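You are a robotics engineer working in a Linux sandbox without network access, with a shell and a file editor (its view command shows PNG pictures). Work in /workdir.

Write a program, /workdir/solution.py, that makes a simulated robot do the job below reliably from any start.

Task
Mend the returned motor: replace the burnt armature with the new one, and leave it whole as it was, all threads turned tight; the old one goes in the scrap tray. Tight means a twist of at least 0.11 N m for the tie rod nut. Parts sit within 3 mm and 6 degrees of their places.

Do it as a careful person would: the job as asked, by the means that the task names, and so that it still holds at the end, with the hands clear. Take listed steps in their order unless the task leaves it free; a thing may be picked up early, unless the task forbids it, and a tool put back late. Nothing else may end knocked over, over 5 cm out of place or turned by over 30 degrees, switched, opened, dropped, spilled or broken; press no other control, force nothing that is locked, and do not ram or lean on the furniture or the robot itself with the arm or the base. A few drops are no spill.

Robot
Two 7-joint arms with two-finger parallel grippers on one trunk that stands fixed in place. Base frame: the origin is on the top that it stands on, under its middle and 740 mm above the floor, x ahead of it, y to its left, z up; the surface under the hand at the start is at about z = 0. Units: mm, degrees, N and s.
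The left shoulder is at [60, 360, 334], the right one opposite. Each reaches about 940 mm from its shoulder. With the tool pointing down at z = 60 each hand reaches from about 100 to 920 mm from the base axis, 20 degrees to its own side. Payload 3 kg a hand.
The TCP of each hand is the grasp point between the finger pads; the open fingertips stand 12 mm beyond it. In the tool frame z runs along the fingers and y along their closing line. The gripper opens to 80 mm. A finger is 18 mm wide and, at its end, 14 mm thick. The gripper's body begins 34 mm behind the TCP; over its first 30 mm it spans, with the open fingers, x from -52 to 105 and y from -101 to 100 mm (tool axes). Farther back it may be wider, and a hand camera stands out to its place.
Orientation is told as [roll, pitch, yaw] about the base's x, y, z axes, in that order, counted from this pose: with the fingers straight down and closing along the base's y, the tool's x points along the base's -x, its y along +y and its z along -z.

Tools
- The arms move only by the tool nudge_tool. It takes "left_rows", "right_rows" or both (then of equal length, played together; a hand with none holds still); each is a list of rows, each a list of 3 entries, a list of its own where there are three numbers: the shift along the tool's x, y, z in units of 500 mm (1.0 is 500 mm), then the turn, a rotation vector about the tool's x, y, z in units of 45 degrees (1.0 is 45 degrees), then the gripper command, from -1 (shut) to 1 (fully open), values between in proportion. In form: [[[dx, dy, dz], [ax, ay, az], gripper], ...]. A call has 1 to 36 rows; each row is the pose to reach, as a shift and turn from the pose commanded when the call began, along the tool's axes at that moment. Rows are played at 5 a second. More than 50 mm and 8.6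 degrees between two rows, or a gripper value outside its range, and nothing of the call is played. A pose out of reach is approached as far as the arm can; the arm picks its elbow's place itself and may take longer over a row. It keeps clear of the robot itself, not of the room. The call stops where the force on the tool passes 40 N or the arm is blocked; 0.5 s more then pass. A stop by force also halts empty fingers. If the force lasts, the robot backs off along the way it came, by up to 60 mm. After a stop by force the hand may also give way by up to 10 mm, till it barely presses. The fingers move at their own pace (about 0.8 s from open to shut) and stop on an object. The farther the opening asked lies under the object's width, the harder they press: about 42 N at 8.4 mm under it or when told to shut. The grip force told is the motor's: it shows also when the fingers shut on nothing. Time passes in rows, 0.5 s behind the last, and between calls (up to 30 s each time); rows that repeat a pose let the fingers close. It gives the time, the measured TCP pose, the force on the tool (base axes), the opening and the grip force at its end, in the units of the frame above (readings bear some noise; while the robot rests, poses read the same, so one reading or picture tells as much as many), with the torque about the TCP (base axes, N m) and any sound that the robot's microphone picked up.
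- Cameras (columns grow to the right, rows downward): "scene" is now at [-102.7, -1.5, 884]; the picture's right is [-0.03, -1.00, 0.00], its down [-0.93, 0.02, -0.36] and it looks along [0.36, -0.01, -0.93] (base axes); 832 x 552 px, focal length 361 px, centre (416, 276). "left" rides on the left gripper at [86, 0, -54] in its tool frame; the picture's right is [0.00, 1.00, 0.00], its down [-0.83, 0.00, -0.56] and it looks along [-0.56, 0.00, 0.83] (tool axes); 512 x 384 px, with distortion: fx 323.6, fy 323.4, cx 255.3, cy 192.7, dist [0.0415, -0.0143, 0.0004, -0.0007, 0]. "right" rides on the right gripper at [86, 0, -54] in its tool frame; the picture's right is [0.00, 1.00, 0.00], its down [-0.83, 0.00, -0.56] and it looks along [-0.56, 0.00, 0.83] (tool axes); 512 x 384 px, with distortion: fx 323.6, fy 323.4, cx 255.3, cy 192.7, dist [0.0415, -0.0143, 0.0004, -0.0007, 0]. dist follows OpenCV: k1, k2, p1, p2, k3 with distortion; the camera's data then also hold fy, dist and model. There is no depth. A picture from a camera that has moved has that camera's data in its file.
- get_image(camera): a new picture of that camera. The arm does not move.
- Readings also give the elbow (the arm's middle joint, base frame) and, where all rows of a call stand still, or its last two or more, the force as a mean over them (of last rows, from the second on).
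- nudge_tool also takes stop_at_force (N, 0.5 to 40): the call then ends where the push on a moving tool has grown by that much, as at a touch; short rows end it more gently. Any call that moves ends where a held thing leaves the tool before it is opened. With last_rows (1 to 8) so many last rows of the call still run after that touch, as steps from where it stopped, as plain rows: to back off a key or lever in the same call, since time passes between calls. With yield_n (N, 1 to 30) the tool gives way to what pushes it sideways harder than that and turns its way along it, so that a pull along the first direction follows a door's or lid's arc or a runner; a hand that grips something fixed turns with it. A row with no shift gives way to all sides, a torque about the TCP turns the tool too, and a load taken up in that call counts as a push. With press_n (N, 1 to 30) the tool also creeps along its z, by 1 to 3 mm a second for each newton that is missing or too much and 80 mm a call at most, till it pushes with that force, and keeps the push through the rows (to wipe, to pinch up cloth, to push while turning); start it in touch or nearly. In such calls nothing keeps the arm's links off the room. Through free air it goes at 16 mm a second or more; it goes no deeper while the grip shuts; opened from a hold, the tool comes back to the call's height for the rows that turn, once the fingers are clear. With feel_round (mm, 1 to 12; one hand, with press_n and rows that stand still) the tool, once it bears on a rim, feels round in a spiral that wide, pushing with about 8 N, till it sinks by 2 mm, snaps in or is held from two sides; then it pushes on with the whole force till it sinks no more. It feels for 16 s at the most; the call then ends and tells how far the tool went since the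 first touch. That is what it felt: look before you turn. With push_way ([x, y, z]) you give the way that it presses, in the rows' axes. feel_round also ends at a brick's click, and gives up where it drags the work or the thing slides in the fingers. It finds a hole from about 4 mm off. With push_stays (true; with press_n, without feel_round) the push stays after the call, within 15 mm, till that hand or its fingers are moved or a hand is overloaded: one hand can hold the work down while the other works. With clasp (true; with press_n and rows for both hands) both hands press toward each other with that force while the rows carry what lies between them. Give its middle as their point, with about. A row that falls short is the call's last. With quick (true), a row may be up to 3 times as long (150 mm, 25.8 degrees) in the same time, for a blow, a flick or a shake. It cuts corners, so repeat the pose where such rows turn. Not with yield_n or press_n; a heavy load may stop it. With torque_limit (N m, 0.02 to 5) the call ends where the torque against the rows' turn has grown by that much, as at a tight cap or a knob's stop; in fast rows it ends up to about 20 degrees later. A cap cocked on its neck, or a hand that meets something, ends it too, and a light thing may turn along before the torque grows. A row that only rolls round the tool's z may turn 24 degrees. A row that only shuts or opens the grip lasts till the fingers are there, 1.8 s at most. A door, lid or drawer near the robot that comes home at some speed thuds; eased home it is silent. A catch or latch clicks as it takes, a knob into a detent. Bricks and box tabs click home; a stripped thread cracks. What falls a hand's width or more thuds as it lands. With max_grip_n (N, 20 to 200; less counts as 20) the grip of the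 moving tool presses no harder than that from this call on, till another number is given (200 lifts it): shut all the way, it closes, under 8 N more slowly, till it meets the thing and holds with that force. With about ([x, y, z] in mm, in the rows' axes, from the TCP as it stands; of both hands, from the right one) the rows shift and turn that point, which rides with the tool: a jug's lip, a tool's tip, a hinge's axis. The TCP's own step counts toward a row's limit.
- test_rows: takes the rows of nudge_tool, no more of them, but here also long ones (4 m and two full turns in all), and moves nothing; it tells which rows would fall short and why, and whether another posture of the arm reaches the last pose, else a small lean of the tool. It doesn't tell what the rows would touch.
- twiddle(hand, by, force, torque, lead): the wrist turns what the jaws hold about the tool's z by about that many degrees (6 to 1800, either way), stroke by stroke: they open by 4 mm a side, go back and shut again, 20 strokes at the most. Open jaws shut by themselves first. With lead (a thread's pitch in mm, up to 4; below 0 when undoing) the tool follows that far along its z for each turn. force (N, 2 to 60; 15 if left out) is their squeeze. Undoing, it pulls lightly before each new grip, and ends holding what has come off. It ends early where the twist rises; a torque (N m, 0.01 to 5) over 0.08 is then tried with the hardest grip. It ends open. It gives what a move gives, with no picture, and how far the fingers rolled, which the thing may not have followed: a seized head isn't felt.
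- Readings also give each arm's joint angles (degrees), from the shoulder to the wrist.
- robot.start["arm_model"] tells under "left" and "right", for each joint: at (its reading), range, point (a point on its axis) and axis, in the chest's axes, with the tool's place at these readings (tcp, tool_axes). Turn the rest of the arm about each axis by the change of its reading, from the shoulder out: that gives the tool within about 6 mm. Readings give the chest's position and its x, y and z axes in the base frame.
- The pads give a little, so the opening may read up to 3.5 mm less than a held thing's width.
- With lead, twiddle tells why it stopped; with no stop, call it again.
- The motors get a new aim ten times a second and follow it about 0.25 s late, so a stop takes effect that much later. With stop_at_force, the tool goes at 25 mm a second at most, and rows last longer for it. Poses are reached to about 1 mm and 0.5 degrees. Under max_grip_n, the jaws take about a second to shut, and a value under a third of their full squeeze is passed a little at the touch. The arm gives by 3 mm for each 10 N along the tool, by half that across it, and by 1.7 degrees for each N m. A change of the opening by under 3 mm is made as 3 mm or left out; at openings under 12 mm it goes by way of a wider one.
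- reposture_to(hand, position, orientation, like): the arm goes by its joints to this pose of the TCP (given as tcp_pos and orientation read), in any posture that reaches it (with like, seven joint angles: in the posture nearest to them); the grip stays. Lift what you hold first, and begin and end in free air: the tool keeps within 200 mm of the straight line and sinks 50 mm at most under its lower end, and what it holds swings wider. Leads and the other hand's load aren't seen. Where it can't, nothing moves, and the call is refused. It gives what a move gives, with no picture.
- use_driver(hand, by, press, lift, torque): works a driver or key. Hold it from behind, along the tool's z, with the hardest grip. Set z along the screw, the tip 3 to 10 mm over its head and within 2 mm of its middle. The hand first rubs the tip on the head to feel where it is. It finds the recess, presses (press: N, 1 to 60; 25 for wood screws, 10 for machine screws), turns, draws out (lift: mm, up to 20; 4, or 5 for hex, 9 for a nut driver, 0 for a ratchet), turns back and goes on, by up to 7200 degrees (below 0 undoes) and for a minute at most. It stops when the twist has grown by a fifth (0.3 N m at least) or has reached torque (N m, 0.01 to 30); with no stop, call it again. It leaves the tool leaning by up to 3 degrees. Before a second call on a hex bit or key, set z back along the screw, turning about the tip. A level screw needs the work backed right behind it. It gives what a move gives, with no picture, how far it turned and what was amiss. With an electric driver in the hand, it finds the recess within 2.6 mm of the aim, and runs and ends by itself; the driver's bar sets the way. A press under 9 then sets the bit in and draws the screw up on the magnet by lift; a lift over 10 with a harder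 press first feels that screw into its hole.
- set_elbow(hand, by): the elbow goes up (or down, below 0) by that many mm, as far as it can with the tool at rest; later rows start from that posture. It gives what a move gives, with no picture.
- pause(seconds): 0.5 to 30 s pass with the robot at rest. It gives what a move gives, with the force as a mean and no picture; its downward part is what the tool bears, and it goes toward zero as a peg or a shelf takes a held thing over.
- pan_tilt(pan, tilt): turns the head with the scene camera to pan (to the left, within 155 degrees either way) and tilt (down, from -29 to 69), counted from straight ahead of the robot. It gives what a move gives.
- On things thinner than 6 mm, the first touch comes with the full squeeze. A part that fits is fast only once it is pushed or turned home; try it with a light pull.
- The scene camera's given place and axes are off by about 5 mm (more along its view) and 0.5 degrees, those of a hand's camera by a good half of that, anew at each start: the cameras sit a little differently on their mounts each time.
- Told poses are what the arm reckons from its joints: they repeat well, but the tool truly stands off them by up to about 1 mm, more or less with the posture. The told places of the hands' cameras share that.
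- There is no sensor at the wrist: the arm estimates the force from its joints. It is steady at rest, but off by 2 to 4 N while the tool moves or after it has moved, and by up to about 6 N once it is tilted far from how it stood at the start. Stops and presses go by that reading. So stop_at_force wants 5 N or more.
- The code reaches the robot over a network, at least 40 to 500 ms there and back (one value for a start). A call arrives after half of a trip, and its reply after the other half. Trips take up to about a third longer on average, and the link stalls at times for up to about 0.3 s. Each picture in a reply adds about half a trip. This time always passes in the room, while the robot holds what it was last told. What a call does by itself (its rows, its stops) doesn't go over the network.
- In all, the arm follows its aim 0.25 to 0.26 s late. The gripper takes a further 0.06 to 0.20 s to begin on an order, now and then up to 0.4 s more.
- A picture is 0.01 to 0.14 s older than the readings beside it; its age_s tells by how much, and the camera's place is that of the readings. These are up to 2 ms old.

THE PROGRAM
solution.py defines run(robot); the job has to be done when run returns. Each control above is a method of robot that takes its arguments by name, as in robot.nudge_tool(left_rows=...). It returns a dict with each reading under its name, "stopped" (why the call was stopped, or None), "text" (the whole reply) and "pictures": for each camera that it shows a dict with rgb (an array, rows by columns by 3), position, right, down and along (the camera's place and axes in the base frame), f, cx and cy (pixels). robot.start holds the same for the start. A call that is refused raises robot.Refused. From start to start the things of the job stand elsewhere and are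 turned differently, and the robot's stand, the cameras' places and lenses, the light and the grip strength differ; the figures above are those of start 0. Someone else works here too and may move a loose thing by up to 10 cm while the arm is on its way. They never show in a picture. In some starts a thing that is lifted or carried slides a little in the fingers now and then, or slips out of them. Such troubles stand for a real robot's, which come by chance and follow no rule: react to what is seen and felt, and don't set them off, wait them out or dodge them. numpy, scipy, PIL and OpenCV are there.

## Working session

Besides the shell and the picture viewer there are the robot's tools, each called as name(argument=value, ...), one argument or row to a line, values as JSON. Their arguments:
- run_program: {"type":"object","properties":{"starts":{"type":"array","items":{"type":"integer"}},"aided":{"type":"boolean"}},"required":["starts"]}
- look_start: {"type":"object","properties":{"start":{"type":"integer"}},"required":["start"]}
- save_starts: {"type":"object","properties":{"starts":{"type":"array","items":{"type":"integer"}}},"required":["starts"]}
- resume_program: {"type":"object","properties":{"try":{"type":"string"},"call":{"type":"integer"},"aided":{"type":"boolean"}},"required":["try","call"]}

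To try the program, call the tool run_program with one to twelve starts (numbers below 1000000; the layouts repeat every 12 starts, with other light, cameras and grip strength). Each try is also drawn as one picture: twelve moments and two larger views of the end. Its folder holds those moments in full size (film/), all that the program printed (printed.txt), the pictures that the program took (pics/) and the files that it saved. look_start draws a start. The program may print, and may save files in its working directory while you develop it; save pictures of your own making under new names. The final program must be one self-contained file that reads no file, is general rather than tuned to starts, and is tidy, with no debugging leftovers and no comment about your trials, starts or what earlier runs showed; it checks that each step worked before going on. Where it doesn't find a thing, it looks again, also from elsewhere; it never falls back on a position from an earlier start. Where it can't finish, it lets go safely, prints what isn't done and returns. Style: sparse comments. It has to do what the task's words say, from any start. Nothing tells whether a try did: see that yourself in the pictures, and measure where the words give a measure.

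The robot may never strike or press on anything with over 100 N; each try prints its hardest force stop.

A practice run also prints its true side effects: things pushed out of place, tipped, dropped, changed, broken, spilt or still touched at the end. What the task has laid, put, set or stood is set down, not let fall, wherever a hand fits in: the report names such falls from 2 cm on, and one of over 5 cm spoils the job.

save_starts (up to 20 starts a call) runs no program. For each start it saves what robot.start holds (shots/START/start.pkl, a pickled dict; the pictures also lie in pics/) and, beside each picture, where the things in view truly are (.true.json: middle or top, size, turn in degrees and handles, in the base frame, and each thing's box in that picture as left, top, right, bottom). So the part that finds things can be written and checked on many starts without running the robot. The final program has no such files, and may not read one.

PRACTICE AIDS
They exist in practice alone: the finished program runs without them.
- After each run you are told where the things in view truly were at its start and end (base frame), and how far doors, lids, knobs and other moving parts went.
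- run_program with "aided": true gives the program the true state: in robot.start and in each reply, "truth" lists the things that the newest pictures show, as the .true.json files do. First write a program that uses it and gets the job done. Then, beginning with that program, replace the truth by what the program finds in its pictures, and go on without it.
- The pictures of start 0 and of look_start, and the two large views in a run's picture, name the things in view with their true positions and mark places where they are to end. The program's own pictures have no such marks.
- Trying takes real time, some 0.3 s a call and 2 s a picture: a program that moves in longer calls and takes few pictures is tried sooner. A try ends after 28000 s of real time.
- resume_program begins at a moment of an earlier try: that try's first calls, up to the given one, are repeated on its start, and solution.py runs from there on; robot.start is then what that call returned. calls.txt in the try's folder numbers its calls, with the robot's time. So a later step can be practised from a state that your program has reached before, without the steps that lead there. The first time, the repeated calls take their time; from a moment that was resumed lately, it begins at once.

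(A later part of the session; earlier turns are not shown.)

```bash
cd /workdir && wc -l src/*.py dev/tail.py dev/x_drop.py && cat src/1_shapes.py
```

```text
  261 src/1_shapes.py
  267 src/2_arm.py
  220 src/3_bench.py
  739 src/4_job.py
  159 dev/tail.py
   45 dev/x_drop.py
 1691 total
"""Replaces the armature of the returned motor.

The left hand strips and rebuilds the motor. The right hand holds the old armature while its
bearing is pulled, lays it in the tray, and holds the new one upright for the left hand to take.
Units are mm, degrees and N, in the base frame.
"""
from collections import namedtuple
from functools import partial
from itertools import chain, product

import cv2
import numpy as np
from scipy.spatial.transform import Rotation

UP = np.array([0.0, 0.0, 1.0])
DOWN_AXES = np.diag([-1.0, 1.0, -1.0])
ROD = 31.0  # from the motor's axis to a tie rod
CORE_RADIUS = 15.0


def turn(yaw):
    return Rotation.from_euler('z', yaw, degrees=True).as_matrix()


def frame(yaw, pitch=0.0, roll=0.0):
    """Tool axes: fingers down, then pitched about their closing line, rolled and turned."""
    return Rotation.from_euler('ZXY', [yaw, roll, pitch], degrees=True).as_matrix() @ DOWN_AXES


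def along(yaw):
    return turn(yaw)[:, 0]


def direction(vector):
    return np.degrees(np.arctan2(vector[1], vector[0]))


def wrap(angle, period=360.0):
    return (angle + period / 2) % period - period / 2


def level(point, z):
    return np.array([point[0], point[1], z], float)


def apart(a, b):
    return np.hypot(a[0] - b[0], a[1] - b[1])


def ramp(value, zero, one):
    return np.clip((value - zero) / (one - zero), 0, 1)


# Shapes: convex pieces under the colour they show, with the long side along x and the foot at z = 0.

def post(radius, low, high, x=0.0):
    a = np.linspace(0, 2 * np.pi, 48, endpoint=False)
    return np.vstack([np.c_[x + radius * np.cos(a), radius * np.sin(a), 0 * a + z] for z in (low, high)])


def flange(radius, low, high):
    return np.vstack([post(radius, low, high), post(6, low, high, -ROD), post(6, low, high, ROD)])


def roller(radius, start, end, height=CORE_RADIUS):
    return post(radius, start, end)[:, ::-1] + height * UP


def block(length, width, high):
    return np.array([[x * length / 2, y * width / 2, z] for x in (-1, 1) for y in (-1, 1) for z in (0, high)])


# Marks are small round features, such as holes, that give the place more exactly than an outline.
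# least is the score that the thing must reach in a close view.
Shape = namedtuple('Shape', 'period layers marks least', defaults=[(), 0.3])
Fit = namedtuple('Fit', 'score place yaw')


def coloured(period, colour, pieces, marks=()):
    return Shape(period, [(colour, pieces)], marks, 0.48)


def holes(radius, z, *offsets):
    return [('dark', post(radius, z, z, x)) for x in offsets]


NUT = coloured(0, 'red', [post(7.2, 3.5, 14)], holes(1.9, 14, 0))
UPTURNED_NUT = coloured(0, 'red', [post(7.2, 1.5, 12), post(5, 12, 14)], holes(1.9, 14, 0))
LYING_NUT = coloured(360, 'red', [roller(7.2, -7, 5, 7.2), roller(5, 5, 7, 7.2)])
SPACER = coloured(0, 'brass', [post(6, 1, 8)], holes(2.6, 8, 0))
LYING_SPACER = coloured(180, 'brass', [roller(6, -4, 4, 6)])
BEARING = coloured(0, 'grey', [post(9.5, 0, 7)], holes(2.5, 7, 0))
RING = coloured(180, 'warm', [flange(22, 0, 12)], holes(2.8, 12, -ROD, ROD))
SHIELD = coloured(180, 'teal', [flange(22.5, 23, 27), post(22, 0, 27)], holes(2.8, 27, -ROD, ROD))
BODY = [roller(12, -17, 17.5), roller(15, -12.5, 12.5)]
ARMATURE = Shape(360, [('solid', BODY + [roller(2.5, -45, 55.7), roller(6.3, 17, 35.5)]),
                       ('warm', [roller(6.3, 19.5, 35.5)])])
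BURNT = Shape(360, [('grey', BODY + [roller(2.5, -45, 0)]), ('steel', [roller(2.5, -45, -22)])], (), 0.45)
SCRAP = Shape(360, [('black', BODY + [roller(6.3, 17, 35.5)])], (), 0.45)
MOTOR = Shape(180, [('red', [post(7, 115, 129, -ROD), post(7, 115, 129, ROD)]),
                    ('teal', [flange(22.5, 111, 115), post(22, 88, 115)])], holes(1.9, 129, -ROD, ROD))
RODS = Shape(180, [('solid', [post(2, 110, 122, x) for x in (-ROD, ROD)])],
             [('solid', post(2, 110, 122, x)) for x in (-ROD, ROD)])
ROD_TIP = Shape(0, [('steel', [post(2, 116, 122)])], [('steel', post(2, 116, 122))])
STAND = coloured(180, 'grey', [block(104, 40, 35), block(148, 22, 4)])
TRAY = coloured(180, 'red', [block(170, 120, 30)])
BIN = Shape(180, [('solid', [block(160, 140, 70)])])
LEAFLET = Shape(360, [('solid', [np.array([[x, y, z] for y in (-210, 210) for x, z in ((0, 0), (42, 60), (90, 0))])])])

SEEN = 0.3
CLEAR_ROWS = 272  # lower down in a hand camera's picture are the fingers


class View:
    """A picture, split into colours by their hue relative to the green mat."""

    def __init__(self, picture, shift=0.0, rows=None):
        self.picture = picture
        self.origin = np.array(picture['position'], float) + shift
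        self.axes = np.array([picture[key] for key in ('right', 'down', 'along')], float)
        light = np.log(cv2.GaussianBlur(np.asarray(picture['rgb'], np.float32), (0, 0), 0.7) + 4)
        hue = light[..., ::2] - light[..., 1:2]
        mat = np.array([-0.62, -0.31], np.float32)
        for spread in ((0.3, 0.2), (0.2, 0.08)):
            alike = (np.abs(hue - mat) < spread).all(-1)
            if alike.sum() > 2000:
                mat = np.median(hue[alike], axis=0)
        r, b = np.moveaxis(hue - mat, -1, 0)
        seen = np.zeros_like(r)
        seen[1:rows or -1, 1:-1] = 1
        solid = ramp(np.maximum(abs(r) / 0.3, abs(b) / 0.13), 0.8, 1.6)
        bright = np.exp(light.max(-1))
        dark = 1 - bright / np.median(bright)
        colours = dict(solid=solid, dark=dark, black=ramp(dark, 0.35, 0.65),
                       red=ramp(r, 0.8, 1.7) * ramp(b, -0.3, -0.1),
                       teal=ramp(b, 0.08, 0.24) * ramp(r, 0.42, 0.25),
                       warm=ramp(r, 0.45, 0.85) * ramp(b, 0.02, -0.1),
                       brass=ramp(r, 0.2, 0.5) * ramp(b, -0.25, -0.6),
                       steel=ramp(r, 0.2, 0.5) * ramp(r, 1.0, 0.8) * ramp(b, -0.1, 0.1),
                       grey=solid * ramp(r, 1.0, 0.8) * ramp(b, -0.15, 0.0))
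        self.colours = {name: seen * share for name, share in colours.items()}

    def project(self, points):
        x, y, depth = np.moveaxis((points - self.origin) @ self.axes.T, -1, 0)
        x, y = x / np.maximum(depth, 1), y / np.maximum(depth, 1)
        k1, k2, p1, p2, _ = self.picture.get('dist', [0] * 5)
        r2 = np.minimum(x * x + y * y, 2)
        scale = 1 + k1 * r2 + k2 * r2 * r2
        u = x * scale + 2 * p1 * x * y + p2 * (r2 + 2 * x * x)
        v = y * scale + 2 * p2 * x * y + p1 * (r2 + 2 * y * y)
        f = self.picture['f']
        return (np.float32(f * u + self.picture['cx']), np.float32(self.picture.get('fy', f) * v + self.picture['cy']))

    def blot(self, corners):
        """Takes a convex body out of the picture."""
        if ((corners - self.origin) @ self.axes[2]).min() > 30:
            outline = cv2.convexHull(np.int32(np.round(np.c_[self.project(corners)])))
            for share in self.colours.values():
                cv2.fillConvexPoly(share, outline, 0)

    def sample(self, colour, points):
        return cv2.remap(self.colours[colour], *self.project(points), cv2.INTER_LINEAR)

    def cast(self, points, z):
        """Where the points appear to lie on the level z."""
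        rays = points - self.origin
        return self.origin + rays * (z - self.origin[2]) / rays[:, 2:]

    def match(self, shape, place, yaws, reach, cell, blur, possible=None):
        """Slides the shape's outlines over a plan of the picture; a perfect fit scores 1."""
        corners = np.vstack([piece for _, pieces in shape.layers for piece in pieces])
        z = place[2] + corners[:, 2].mean()
        outlines = [[[(self.cast(piece @ turn(yaw).T + place, z) - place)[:, :2] / cell for piece in pieces]
                     for _, pieces in shape.layers] for yaw in yaws]
        half = int(max(abs(piece).max() for o in outlines for pieces in o for piece in pieces) + 4 * blur / cell) + 2
        slide = int(reach / cell) + 1
        steps = np.arange(-half - slide, half + slide + 1) * cell
        plane = np.stack([*np.meshgrid(steps + place[0], steps + place[1]), np.full((len(steps),) * 2, z)], -1)
        plans = [self.sample(colour, plane) for colour, _ in shape.layers]
        scores = np.ones((len(yaws), 2 * slide + 1, 2 * slide + 1), np.float32)
        for score, outline in zip(scores, outlines):
            for plan, pieces in zip(plans, outline):
                mask = np.zeros((2 * half + 1,) * 2, np.uint8)
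                for piece in pieces:
                    cv2.fillConvexPoly(mask, cv2.convexHull(np.int32(np.round((piece + half) * 16))), 1, shift=4)
                mask = np.float32(mask)
                kernel = -cv2.Laplacian(cv2.GaussianBlur(mask, (0, 0), blur / cell), -1)
                fit = cv2.matchTemplate(plan, kernel / (kernel * mask).sum(), cv2.TM_CCORR)
                score *= np.maximum(fit, 1e-3) ** (1 / len(plans))
        if possible:
            scores *= possible(plane[half:-half, half:-half])
        k, v, u = np.unravel_index(scores.argmax(), scores.shape)
        shift = np.array([summit(scores[k, v]) - slide, summit(scores[k, :, u]) - slide, 0]) * cell
        yaw = np.interp(summit(scores.max((1, 2))), np.arange(len(yaws)), yaws)
        return Fit(float(scores[k, v, u]), place + shift, yaw)

    def pixel(self, place):
        return np.linalg.norm(place - self.origin) / self.picture['f']

    def search(self, shape, place, reach, possible=None):
        """Looks for the shape, turned any way, within reach of a place."""
        cell = max(1.0, self.pixel(place))
        fit = self.match(shape, place, np.arange(0, shape.period or 1, 8.0), reach, cell, 2 * cell, possible)
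        return self.refine(shape, fit.place, fit.yaw, 6 * cell)

    def refine(self, shape, place, yaw, reach=6.0):
        pixel = self.pixel(place + shape.layers[0][1][0][:, 2].max() * UP)
        yaws = yaw + (np.arange(-8, 9, 2.0) if shape.period else np.zeros(1))
        return self.match(shape, np.array(place, float), yaws, reach, pixel, 3 * pixel)

    def mark(self, fit, colour, piece):
        spot = turn(fit.yaw) @ piece.mean(0)
        pixel = self.pixel(fit.place + spot)
        shape = Shape(0, [(colour, [piece - level(piece.mean(0), 0)])])
        return self.match(shape, fit.place + level(spot, 0), [0.0], 3.0, pixel / 3, 1.5 * pixel)

    def pinpoint(self, shape, fit):
        """Corrects the fit of an outline by the shape's marks."""
        marks = [self.mark(fit, *mark) for mark in shape.marks]
        if not marks or min(mark.score for mark in marks) < 0.12:
            return fit
        line = marks[-1].place - marks[0].place
        return Fit(fit.score, np.mean([mark.place for mark in marks], 0),
                   fit.yaw + (line.any() and wrap(direction(line) - fit.yaw, 180)))

    def discord(self, shape, guess):
        """How far the shape's hole lies from where its outline puts it."""
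        outline = self.refine(shape, guess.place, guess.yaw)
        hole = self.mark(outline, *shape.marks[0])
        return apart(hole.place, outline.place) if hole.score > 0.2 else np.inf

    def trace(self, shape, place):
        """Fits a small shape, turned any way, closely enough to tell its ends apart."""
        pixel = self.pixel(place)
        return self.match(shape, place, np.arange(0, shape.period, 6.0), 4, pixel / 2, 1.5 * pixel)

    def locate(self, shape, guess, reach):
        fit = self.refine(shape, guess.place, guess.yaw, reach)
        if shape.period and fit.score < 0.6:
            turned = self.search(shape, guess.place, reach)
            if turned.score > fit.score:
                fit = turned._replace(yaw=guess.yaw + wrap(turned.yaw - guess.yaw, shape.period))
        return self.pinpoint(shape, self.refine(shape, fit.place, fit.yaw))


def mean_fit(fits, shape):
    first, second = fits[0], fits[-1]
    yaw = first.yaw + wrap(second.yaw - first.yaw, shape.period or 360) / 2
    return Fit(min(first.score, second.score), (first.place + second.place) / 2, yaw)


def height_of(shape):
    return max(piece[:, 2].max() for _, pieces in shape.layers for piece in pieces)


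def summit(values):
    i = int(np.argmax(values))
    if not 0 < i < len(values) - 1:
        return i
    before, top, after = values[i - 1:i + 2]
    return i + 0.5 * (after - before) / max(2 * top - before - after, 1e-9)
```

```bash
cd /workdir && cat src/2_arm.py
```

```text
class Mishap(Exception):
    """A step went wrong; another go at it may succeed."""


class Refusal(Mishap):
    """The robot would not play a call."""


class Shortfall(Mishap):
    """A hand did not get to its aim."""


class Cramped(Mishap):
    """A hand has no room for a grasp."""


class Unseen(Mishap):
    """A thing was not found."""


# A hand camera's place on its tool, and the way through the middle of the clear part of its picture.
CAMERA, SIGHT = np.array([86.0, 0.0, -54.0]), np.array([-0.42, 0.0, 0.91])


def hand_points(opening):
    """Points on the fingers, body and camera of a hand, in the tool frame."""
    fingers = [[x, side * (opening / 2 + share * width), z]
               for z, width in ((12, 14), (0, 14), (-12, 24), (-24, 38)) for x in (-9, 9)
               for side in (-1, 1) for share in (0, 0.5, 1)]
    body = [[x, y, z] for x in np.linspace(-50, 50, 6) for y in np.linspace(-101, 101, 11) for z in (-35, -100)
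            if z == -35 or abs(x) == 50 or abs(y) == 101]
    camera = [[x, y, z] for x in (78, 105) for y in (-25, 0, 25) for z in (-40, -80)]
    return np.vstack([fingers, body, camera, post(60, -240, -160)[::6]])


class Arm:
    """Moves one hand to poses in the base frame, keeping track of the pose last commanded."""

    def __init__(self, rig, name, side):
        self.rig, self.name, self.side = rig, name, side
        self.base = np.array([60.0, 360.0 * side, 0.0])
        self.rest, self.gate = np.array([10.0, 920.0 * side, 400.0]), np.array([400.0, 460.0 * side, 380.0])
        self.hub = np.array([270.0, -60.0, 330.0]) if side > 0 else self.gate
        self.grip = 1.0
        self.load, self.grasp, self.foot, self.skew, self.hang, self.held_gap = None, None, None, 0.0, 0.0, 0.0
        self.camera_shift = np.zeros(3)
        self.resync()

    def reading(self, key):
        return np.array(self.rig.readings[f'{self.name}_{key}'], float)

    @property
    def place(self):
        return self.reading('tcp_pos')

    @property
    def axes(self):
        return Rotation.from_euler('xyz', self.reading('orientation'), degrees=True).as_matrix() @ DOWN_AXES

    @property
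    def yaw(self):
        return direction(np.cross(self.axes[:, 1], UP))

    @property
    def gap(self):
        return float(self.reading('finger_gap'))

    @property
    def wrist(self):
        """The last joint's angle off the middle of its range."""
        return self.side * (self.reading('joint angles')[6] + 45)

    def twist(self, place, yaw):
        """About what the wrist reads at this place and yaw, for a hand that points down."""
        out = np.asarray(place) - self.base
        return wrap(yaw - np.degrees(np.arctan2(out[..., 1], out[..., 0])) + 45 * self.side)

    def ease(self, places, yaw, axes):
        """How far a pose keeps from the limits of the arm's comfortable range."""
        wrist = places - 210 * axes[:, 2] - self.base
        reach = np.hypot(wrist[..., 0], wrist[..., 1])
        stretch = np.hypot(reach, wrist[..., 2] - 334)
        return np.minimum.reduce([reach - 290, 785 - stretch, 135 - abs(self.twist(places, yaw))])

    def can_follow(self, poses):
        reply = self.rig.call('test_rows', **self.rows(poses[::-(len(poses) // 36 + 1)][::-1]))
        return f'{self.name} hand would fall short' not in reply

    def resync(self, mm=0.4, degrees=0.2):
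        self.aim, self.aim_axes = self.place, self.axes
        self.doubt = np.diag([mm ** 2] * 3 + [np.radians(degrees) ** 2] * 3)

    def track(self, place, axes, free):
        """Filters the commanded pose, which is never told, from the readings after free moves."""
        carry = np.eye(6)
        carry[:3, 3:] = np.cross(place - self.aim, np.eye(3))
        self.doubt = carry @ self.doubt @ carry.T + np.diag([1e-3] * 3 + [1e-8] * 3)
        far = np.linalg.norm(place - self.aim) > 8 or np.trace(axes.T @ self.aim_axes) < 2.99
        self.aim, self.aim_axes = place, axes
        if free and far:
            miss = np.r_[self.place - place, Rotation.from_matrix(self.axes @ axes.T).as_rotvec()]
            if np.linalg.norm(miss[:3]) > 5 or np.linalg.norm(miss[3:]) > 0.04:
                self.resync()
                raise Shortfall(f'the {self.name} hand fell short of its aim')
            gain = self.doubt @ np.linalg.inv(self.doubt + np.diag([0.3] * 3 + [np.radians(0.3) ** 2] * 3))
            change = gain @ miss
            self.doubt -= gain @ self.doubt
            self.aim, self.aim_axes = place + change[:3], Rotation.from_rotvec(change[3:]).as_matrix() @ axes

    def path(self, place, axes, step, start=None, arc=False, turning=(0, 1)):
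        """Poses along a line, or an arc round the arm's base; the hand turns the way that its wrist allows."""
        origin, origin_axes = start or (self.aim, self.aim_axes)
        first, last = (Rotation.from_matrix(a @ DOWN_AXES).as_euler('ZXY', degrees=True) for a in (origin_axes, axes))
        change = wrap(last - first)
        swing = wrap(direction(place - self.base) - direction(origin - self.base))
        if abs(change[0]) > 10:
            twist = self.wrist + wrap(self.twist(origin, first[0]) - self.wrist)
            change[0] = self.twist(place, last[0]) - twist + swing
        swing *= arc
        way = turn(-swing) @ (place - self.base) + self.base - origin
        length = np.hypot(np.linalg.norm(way), np.radians(swing) * max(apart(p, self.base) for p in (origin, place)))
        count = int(max(length / step, abs(change).sum() / 8 / np.ptp(turning))) + 1
        limit = [max(430, origin[0], place[0]), np.inf, np.inf]
        return [(np.minimum(self.base + turn(share * swing) @ (origin + share * way - self.base), limit),
                 frame(*(first + ramp(share, *turning) * change)[[0, 2, 1]]))
                for share in np.arange(1, count + 1) / count]

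    def rows(self, poses):
        back, rows, spin = self.aim_axes.T, [], np.zeros(3)
        for place, axes in poses:
            last, spin = spin, Rotation.from_matrix(back @ axes).as_rotvec(degrees=True)
            if np.linalg.norm(spin - last) > 180:
                spin *= 1 - 360 / np.linalg.norm(spin)
            rows.append([(back @ (place - self.aim) / 500).tolist(), (spin / 45).tolist(), self.grip])
        return {f'{self.name}_rows': rows}

    def heed(self, stopped, asked_for=False):
        if stopped and (not asked_for or 'left the tool' in stopped):
            raise (Shortfall if 'arm near' in stopped else Mishap)(f'the {self.name} hand was stopped: {stopped}')
        return stopped

    def play(self, poses, free=True, **options):
        """Tells whether a touch that was asked for ended the move."""
        for i in range(0, len(poses), 36):
            batch = poses[i:i + 36]
            reply = self.rig.call('nudge_tool', **self.rows(batch), **options)
            if self.heed(reply['stopped'], bool(options)):
                return True
            if 'out of reach' in reply['text']:
                self.resync()
            self.track(*batch[-1], free)
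        return False

    def move(self, place, axes=None, step=35.0, free=True):
        self.play(self.path(np.array(place, float), self.aim_axes if axes is None else axes, step), free)

    def rise(self, z, step=20.0):
        if z > self.aim[2]:
            self.move(level(self.aim, z), step=step)

    def roll(self, angle, pitch=0.0, step=22.0, **options):
        """Turns the hand clockwise about its own axis, advancing as on a thread of this pitch."""
        angles = np.linspace(0, angle, int(abs(angle) / step) + 2)[1:]
        return self.play([(self.aim + self.aim_axes[:, 2] * pitch * a / 360, self.aim_axes @ turn(a)) for a in angles],
                         False, **options)

    def swing(self, angle):
        """Turns the arm as a whole about its base."""
        self.play([(self.base + turn(a) @ (self.aim - self.base), turn(a) @ self.aim_axes)
                   for a in np.linspace(0, angle, 25)[1:]])

    def wandered(self):
        """The arm picks its elbow's place itself, and drifts into twisted postures."""
        return abs(self.reading('joint angles')[[2, 4]]).max() > 40

    def reposture(self, place, yaw=None):
        """Goes by the joints to a pose in free air, ending with the elbow above the line to the hand."""
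        yaw = -self.twist(place, 0) if yaw is None else yaw
        like = [-self.side * direction(place - self.base), 0, 0, 120, 0, 60, self.side * self.twist(place, yaw) - 45]
        shares = [1.0]
        for _ in range(8):
            angles, share = self.reading('joint angles'), shares.pop()
            try:
                reply = self.rig.call('reposture_to', hand=self.name, position=place.tolist(),
                                      orientation=[0, 0, float(wrap(yaw))], like=(angles + share * (like - angles)).tolist())
            except Refusal:
                shares += [share, share / 2]
                continue
            self.resync()
            self.heed(reply['stopped'])
            if not shares:
                return
        if apart(self.aim, place) > 10:
            raise Mishap(f'the {self.name} arm finds no way to its station')

    def feel(self, place, force=7.0, step=2.0):
        """Creeps toward a place and tells whether something stopped the hand."""
        return self.play(self.path(np.array(place, float), self.aim_axes, step), False, stop_at_force=force)

    def settle(self, place, axes, point):
        """Brings a point of the tool to a place, coming down anew until the joints' stiction is made up for."""
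        aim = place - axes @ point
        for _ in range(5):
            self.play(self.path(aim + 6 * UP, axes, 10) + self.path(aim, axes, 2, (aim + 6 * UP, axes)), False)
            miss = level(place - self.place - self.axes @ point, 0)
            if np.linalg.norm(miss) < 0.25:
                break
            aim = aim + 0.8 * miss

    def jaws(self, opening):
        self.grip = float(np.clip(opening / 40 - 1, -1, 1))
        for _ in range(2):
            if not self.rig.call('nudge_tool', **self.rows([(self.aim, self.aim_axes)]))['stopped']:
                return
        raise Mishap(f'the {self.name} fingers met something')

    def close_on(self, width, under=3.5, over=2.5):
        self.jaws(0)
        if not width - under < self.gap < width + over:
            raise Mishap(f'the {self.name} hand closed to {self.gap:.0f} mm on a thing of {width:.0f} mm')

    def hold(self, name, fit, grasp=None):
        """Notes where the foot of the gripped thing lies in the tool frame; the jaws have centred it."""
        self.load, self.grasp, self.skew = name, grasp, self.yaw - fit.yaw
        self.held_gap = min(self.gap, grasp.width) if grasp else self.gap
        self.foot = self.axes.T @ (fit.place - self.place) * [1, 0, 1]
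        self.hang = self.place[2] - fit.place[2]

    def release(self, opening):
        self.load, self.hang = None, 0.0
        self.jaws(opening)

    def twiddle(self, **arguments):
        reply = self.rig.call('twiddle', hand=self.name, **arguments)
        self.grip = -1.0 if self.reading('finger_force') > 5 else min(self.gap / 40 - 1, 1.0)
        return reply['stopped'] or '', abs(reply.get('fingers rolled', 0))

    def look(self):
        picture = self.rig.call('get_image', camera=self.name)['pictures'][self.name]
        return View(picture, self.axes @ self.camera_shift, CLEAR_ROWS)


class Rig:
    def __init__(self, robot):
        self.robot, self.readings = robot, dict(robot.start)
        self.left, self.right = Arm(self, 'left', 1), Arm(self, 'right', -1)
        self.missing = {}  # what has gone astray, and where it was last

    def call(self, control, **arguments):
        before = [self.left.place, self.right.place]
        try:
            reply = getattr(self.robot, control)(**arguments)
        except self.robot.Refused as refusal:
            raise Refusal(f'{control} was refused: {refusal}') from None
        self.readings.update(reply)
        if reply.get('stopped') or control == 'twiddle':
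            self.left.resync()
            self.right.resync()
        for arm, place in zip((self.left, self.right), before):
            if arm.load and arm.gap < 0.6 * arm.held_gap:
                name, arm.load, arm.hang = arm.load, None, 0.0
                self.missing[name] = level(arm.place if reply.get('stopped') else place, 0)
                arm.resync()
                raise Mishap(f'the {name} slipped out of the {arm.name} hand')
        return reply
```

```bash
cd /workdir && cat src/3_bench.py
```

```text
def box_distance(*beyond):
    """Signed distance to a box, from how far a point lies beyond each pair of its faces."""
    return np.sqrt(sum(np.maximum(b, 0) ** 2 for b in beyond)) + np.minimum(np.maximum.reduce(beyond), 0)


class Grasp(namedtuple('Grasp', 'site width opening yaw pitch roll cost', defaults=[0.0] * 4)):
    """A way to hold a thing; the TCP's site and the hand's yaw are counted in the thing's own frame."""

    def pose(self, place, yaw):
        return place + turn(yaw) @ self.site, frame(yaw + self.yaw, self.pitch, self.roll)


def armature_grasps():
    """Ways to pick a lying armature out of a tight place.

    The skew ones straighten it as the jaws shut; the last ones pinch the ends of its core, above the shaft.
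    """
    grasps = []
    sites = ((0, 30, 20, 0.6, 0), (31, 12.5, 20, 0.7, 4), (-36, 5, 30, 0.95, 8), (47, 5, 30, 0.75, 11))
    for site, width, most_skew, widening, cost in sites:
        for skew in range(-most_skew, most_skew + 1, 10):
            opening = width + 14 + widening * abs(skew)
            for yaw in (skew, skew + 180):
                for pitch, roll in ((0, 0), (0, -12), (0, 12), (-15, 0), (15, 0)):
                    height = 17.5 + abs(roll) / 75 * (opening / 2 + 14) + abs(pitch) / 10
                    grasps.append(Grasp(np.array([site, 0, height]), width, opening, yaw, pitch, roll,
                                        cost + abs(skew) / 8 + abs(roll) / 3 + abs(pitch) / 6))
    return grasps + [Grasp((35 + abs(pitch) / 14) * UP, 30, 50, yaw, pitch, 0, 12 + abs(pitch) / 6)
                     for yaw in (90, 270) for pitch in (0, -18, 18, 35)]


def round_grasps(part):
    """Ways to take a part off the bench, with the fingers straight down or leaning and shifted away from things."""
    sides = [(yaw, part.width, 0) for yaw in range(0, 180, 15)]
    if part.shape.period:
        sides = [(skew, part.width, abs(skew) / 5) for skew in range(-28, 29, 14)] + [(90, 2 * ROD + 12, 9)]
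    return [Grasp((part.hang + abs(pitch) / 12) * UP + shift * along(yaw), width, min(width + 16, 80), yaw + half, pitch, 0,
                  cost + abs(pitch) / 3 + abs(shift))
            for yaw, width, cost in sides for half in (0, 180) for pitch in (0, -18, 18, 35) for shift in (0, -5, 5)]


def tipping_grasp(part, yaw, pitch):
    """Taken at one pitch and put down at another, a small part is tipped over."""
    return Grasp(7 * UP - frame(yaw, pitch) @ [-4.5, 0, 8] + (pitch < 0) * 2 * UP, part.width, part.width + 16, yaw, pitch)


class Bench:
    """Where the things stand, and how much room they leave."""

    # Each thing's bulk, as boxes of length, width and height.
    BULK = {'motor': [(146, 98, 6), (98, 70, 36), (76, 46, 130)], 'stand': [(104, 40, 36), (148, 22, 7)],
            'tray': [(172, 122, 30)], 'left bin': [(170, 160, 70)], 'right bin': [(170, 160, 70)],
            'armature': [(112, 8, 19), (72, 14, 22), (36, 30, 30)], 'old armature': [(112, 20, 25), (80, 74, 44)],
            'shield': [(74, 45, 27)], 'ring': [(74, 44, 12)], 'bearing': [(19, 19, 7)], 'spacer': [(12, 12, 8)],
            'first nut': [(15, 15, 14)], 'second nut': [(15, 15, 14)]}
    UNKNOWN = [(40, 40, 40)]

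    def __init__(self):
        self.things = {}
        self.failed = []  # poses at which a grasp has gone wrong

    def room(self, points, without=()):
        """The least distance from the points (last axis but one) to anything on the bench."""
        x, y, z = np.moveaxis(np.float32(points), -1, 0)
        shoulders = np.hypot(np.hypot(np.maximum(abs(x - 60) - 70, 0), abs(y) - 360), z - 334) - 62
        gaps = np.minimum.reduce([np.hypot(x, y) - 55, np.hypot(x - 60, abs(y) - 360) - 85, shoulders, 600 - x])
        for name, fit in self.things.items():
            if name in without:
                continue
            c, s, _ = map(float, along(fit.yaw))
            dx, dy = x - float(fit.place[0]), y - float(fit.place[1])
            u, v = c * dx + s * dy, abs(c * dy - s * dx)
            if name == 'leaflet':
                gaps = np.minimum(gaps, box_distance(np.maximum(0.57 * z - 0.82 * u, z - 270), -u, v - 215) - 5)
            else:
                for length, width, height in self.BULK.get(name, self.UNKNOWN):
                    gaps = np.minimum(gaps, box_distance(abs(u) - length / 2, v - width / 2, z - height))
        return gaps.min(-1)

    def vacant(self, places):
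        """Whether a loose thing may lie at these places."""
        inside = (places[..., 0] > -110) & (abs(places[..., 1]) < 640)
        return inside & (self.room(places[..., None, :] * [1, 1, 0] + 8 * UP, set(self.things) - {'leaflet'}) > 0)

    def blot(self, view, names):
        """Takes these things out of a view, so that they are not mistaken for another; flat plates stay."""
        for name in names:
            boxes = [block(*box) for box in self.BULK.get(name, []) if box[2] > 6]
            for piece in LEAFLET.layers[0][1] if name == 'leaflet' else boxes:
                view.blot(piece @ turn(self.things[name].yaw).T + self.things[name].place)
        return view

    def hand_room(self, places, axes, opening, without=()):
        return self.room(np.asarray(places)[..., None, :] + hand_points(opening) @ axes.T, without)

    def merit(self, arm, grasp, places, yaw, without=()):
        """Rates a grasp of a thing that lies at these places; below 0 it is too tight or too awkward."""
        tool, axes = grasp.pose(places, yaw)
        ease = arm.ease(tool, yaw + grasp.yaw, axes)
        room = self.hand_room(tool, axes, grasp.opening, without)
        failures = sum(np.linalg.norm(tool - place, axis=-1) < 10
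                       for place, other in self.failed if np.trace(axes.T @ other) > 2.95)
        return np.minimum(room, 20) + np.minimum(ease / 3, 3 + np.minimum(ease, 30) / 15) - 5 - grasp.cost - 15 * failures

    def reaches(self, arm, place, axes):
        poses = self.route(arm, place + 45 * UP, axes)
        return poses is not None and arm.can_follow(poses + [(place, axes)])

    def best_grasp(self, arm, grasps, name):
        fit = self.things[name]
        grasps = [grasp for grasp in grasps if self.hand_room(*grasp.pose(*fit[1:]), grasp.opening, [name]) > -2]
        grasps.sort(key=lambda grasp: -self.merit(arm, grasp, fit.place, fit.yaw, [name]))
        for _ in range(2 if grasps else 0):
            for grasp in grasps[:6] + grasps[6:60:6]:
                if self.reaches(arm, *grasp.pose(fit.place, fit.yaw)):
                    return grasp
            self.straighten(arm)
        raise Cramped(f'the {arm.name} hand has no room at the {name}')

    def free_spots(self, name, uses, keep_clear=None):
        """Places and turns for a thing, the best first, at which each (arm, grasp) of uses can handle it."""
        grid = np.array([[x, y, 0] for x in range(100, 500, 12) for y in range(-330, 470, 12)], float)
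        grid = grid[self.room(grid[:, None] + UP, [name]) > 12]
        length, width, height = np.max(self.BULK[name], 0)
        outline = np.array([[x * length / 2, y * width / 2, 1] for x in np.linspace(-1, 1, 7) for y in (-1, 0, 1)])
        spin = self.room(grid[:, None] + post(115, 190, 190)[:48:2]) - 5
        spin = np.minimum(spin, (np.hypot(grid[:, 0] - 60, grid[:, 1] + 360) - 230) / 3)
        near = np.hypot(*(grid - self.things['motor'].place)[:, :2].T) / 80
        if keep_clear is not None:
            low = keep_clear[keep_clear[:, 2] < height + 10]
            spin = np.minimum(spin, np.linalg.norm((grid[:, None] - low)[..., :2], axis=-1).min(1) - length / 2 - 10)
        yaws, scores = range(0, 360, 30), []
        for yaw in yaws:
            around = self.room(grid[:, None] + outline @ turn(yaw).T, [name]) - 15
            merits = [self.merit(arm, grasp, grid, yaw, [name]) for arm, grasp in uses]
            scores.append(np.minimum.reduce(merits + [around, spin]) - near)
        return [Fit(scores[k][i], grid[i], yaws[k])
                for k, i in zip(*np.unravel_index(np.argsort(-np.array(scores), None)[:2000], np.shape(scores)))]

    def spin_height(self, place, least):
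        """The lowest height at which a hand can turn all the way round over a place, if there is one."""
        for z in least + np.arange(0, 150, 15):
            if min(self.hand_room(level(place, z), frame(yaw), 60) for yaw in range(0, 360, 30)) > 15:
                return z
        return None

    def look_at(self, arm, place, distance, avoid=None):
        """A picture of a place, from as steeply above as the arm allows and if need be from another side."""
        poses = []
        for yaw, pitch, further in product(range(0, 360, 20), (25, 10, -5), (0, 70)):
            axes = frame(yaw, pitch)
            tool = place - axes @ (CAMERA + (distance + further) * SIGHT)
            merit = min(arm.ease(tool, yaw, axes), 50) + 2 * min(self.hand_room(tool, axes, arm.gap), 30)
            if avoid is None or abs(wrap(yaw - avoid)) > 70:
                poses.append((merit + pitch - further / 5 - abs(wrap(yaw - arm.yaw)) / 20, tool, axes))
        self.enter(arm)
        for _, tool, axes in sorted(poses, key=lambda pose: -pose[0])[:32:4]:
            if self.cross(arm, tool, axes):
                break
        return arm.look()

    def route(self, arm, place, axes):
        """A way up, across and down, as low as is clear for the hand and what hangs from it; None if none is."""
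        points = np.vstack([hand_points(arm.gap), post(38, arm.hang, arm.hang)[:48:4] if arm.hang else np.zeros(3)])
        routes = []
        floor, step = (55 + arm.hang, 20) if arm.load else (150, 35)
        lowest = np.clip(floor, *sorted([place[2], arm.aim[2]]))
        for z in np.arange(lowest, max(lowest, 400) + 1, 25):
            start, end = level(arm.aim, max(z, arm.aim[2])), level(place, max(z, place[2]))
            for turning in ((0, 1), (0.5, 1), (0, 0.5), (0.35, 0.65)):
                poses = arm.path(end, axes, step, (start, arm.aim_axes), True, turning)
                room = np.minimum(self.room(np.array([p + points @ a.T for p, a in poses])), 25)
                if start[2] > arm.aim[2] + 1:
                    poses = arm.path(start, arm.aim_axes, 25) + poses
                if z > place[2] + 1:
                    poses += arm.path(place, axes, 25, poses[-1])
                if room.min() > -5:
                    routes.append((room.min() + room.mean() - z / 50, poses))
        routes.sort(key=lambda route: -route[0])
        return next((poses for _, poses in routes[:10] if arm.can_follow(poses)), None)

    def cross(self, arm, place, axes):
        poses = self.route(arm, place, axes)
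        try:
            return bool(poses) and not arm.play(poses)
        except Shortfall:
            return False

    def enter(self, arm):
        """Readies an arm for work on the bench."""
        if apart(arm.aim, arm.rest) < 50:
            arm.reposture(arm.gate)
            if arm.hub is not arm.gate:
                arm.reposture(arm.hub)
        elif arm.wandered() and not arm.load:
            self.straighten(arm)

    def straighten(self, arm):
        if not self.cross(arm, arm.hub, frame(-arm.twist(arm.hub, 0))):
            arm.rise(330)
        arm.reposture(arm.hub)

    def try_travel(self, arm, place, axes):
        if apart(arm.aim, place) > 70:
            self.enter(arm)
        if self.cross(arm, place, axes):
            return True
        self.straighten(arm)
        return self.cross(arm, place, axes)

    def travel(self, arm, place, axes):
        if not self.try_travel(arm, place, axes):
            raise Mishap(f'the {arm.name} hand finds no way to its aim')

    def retire(self, arm):
        if apart(arm.aim, arm.rest) > 50:
            self.travel(arm, arm.gate, frame(-arm.twist(arm.gate, 0)))
            arm.reposture(arm.rest)
```

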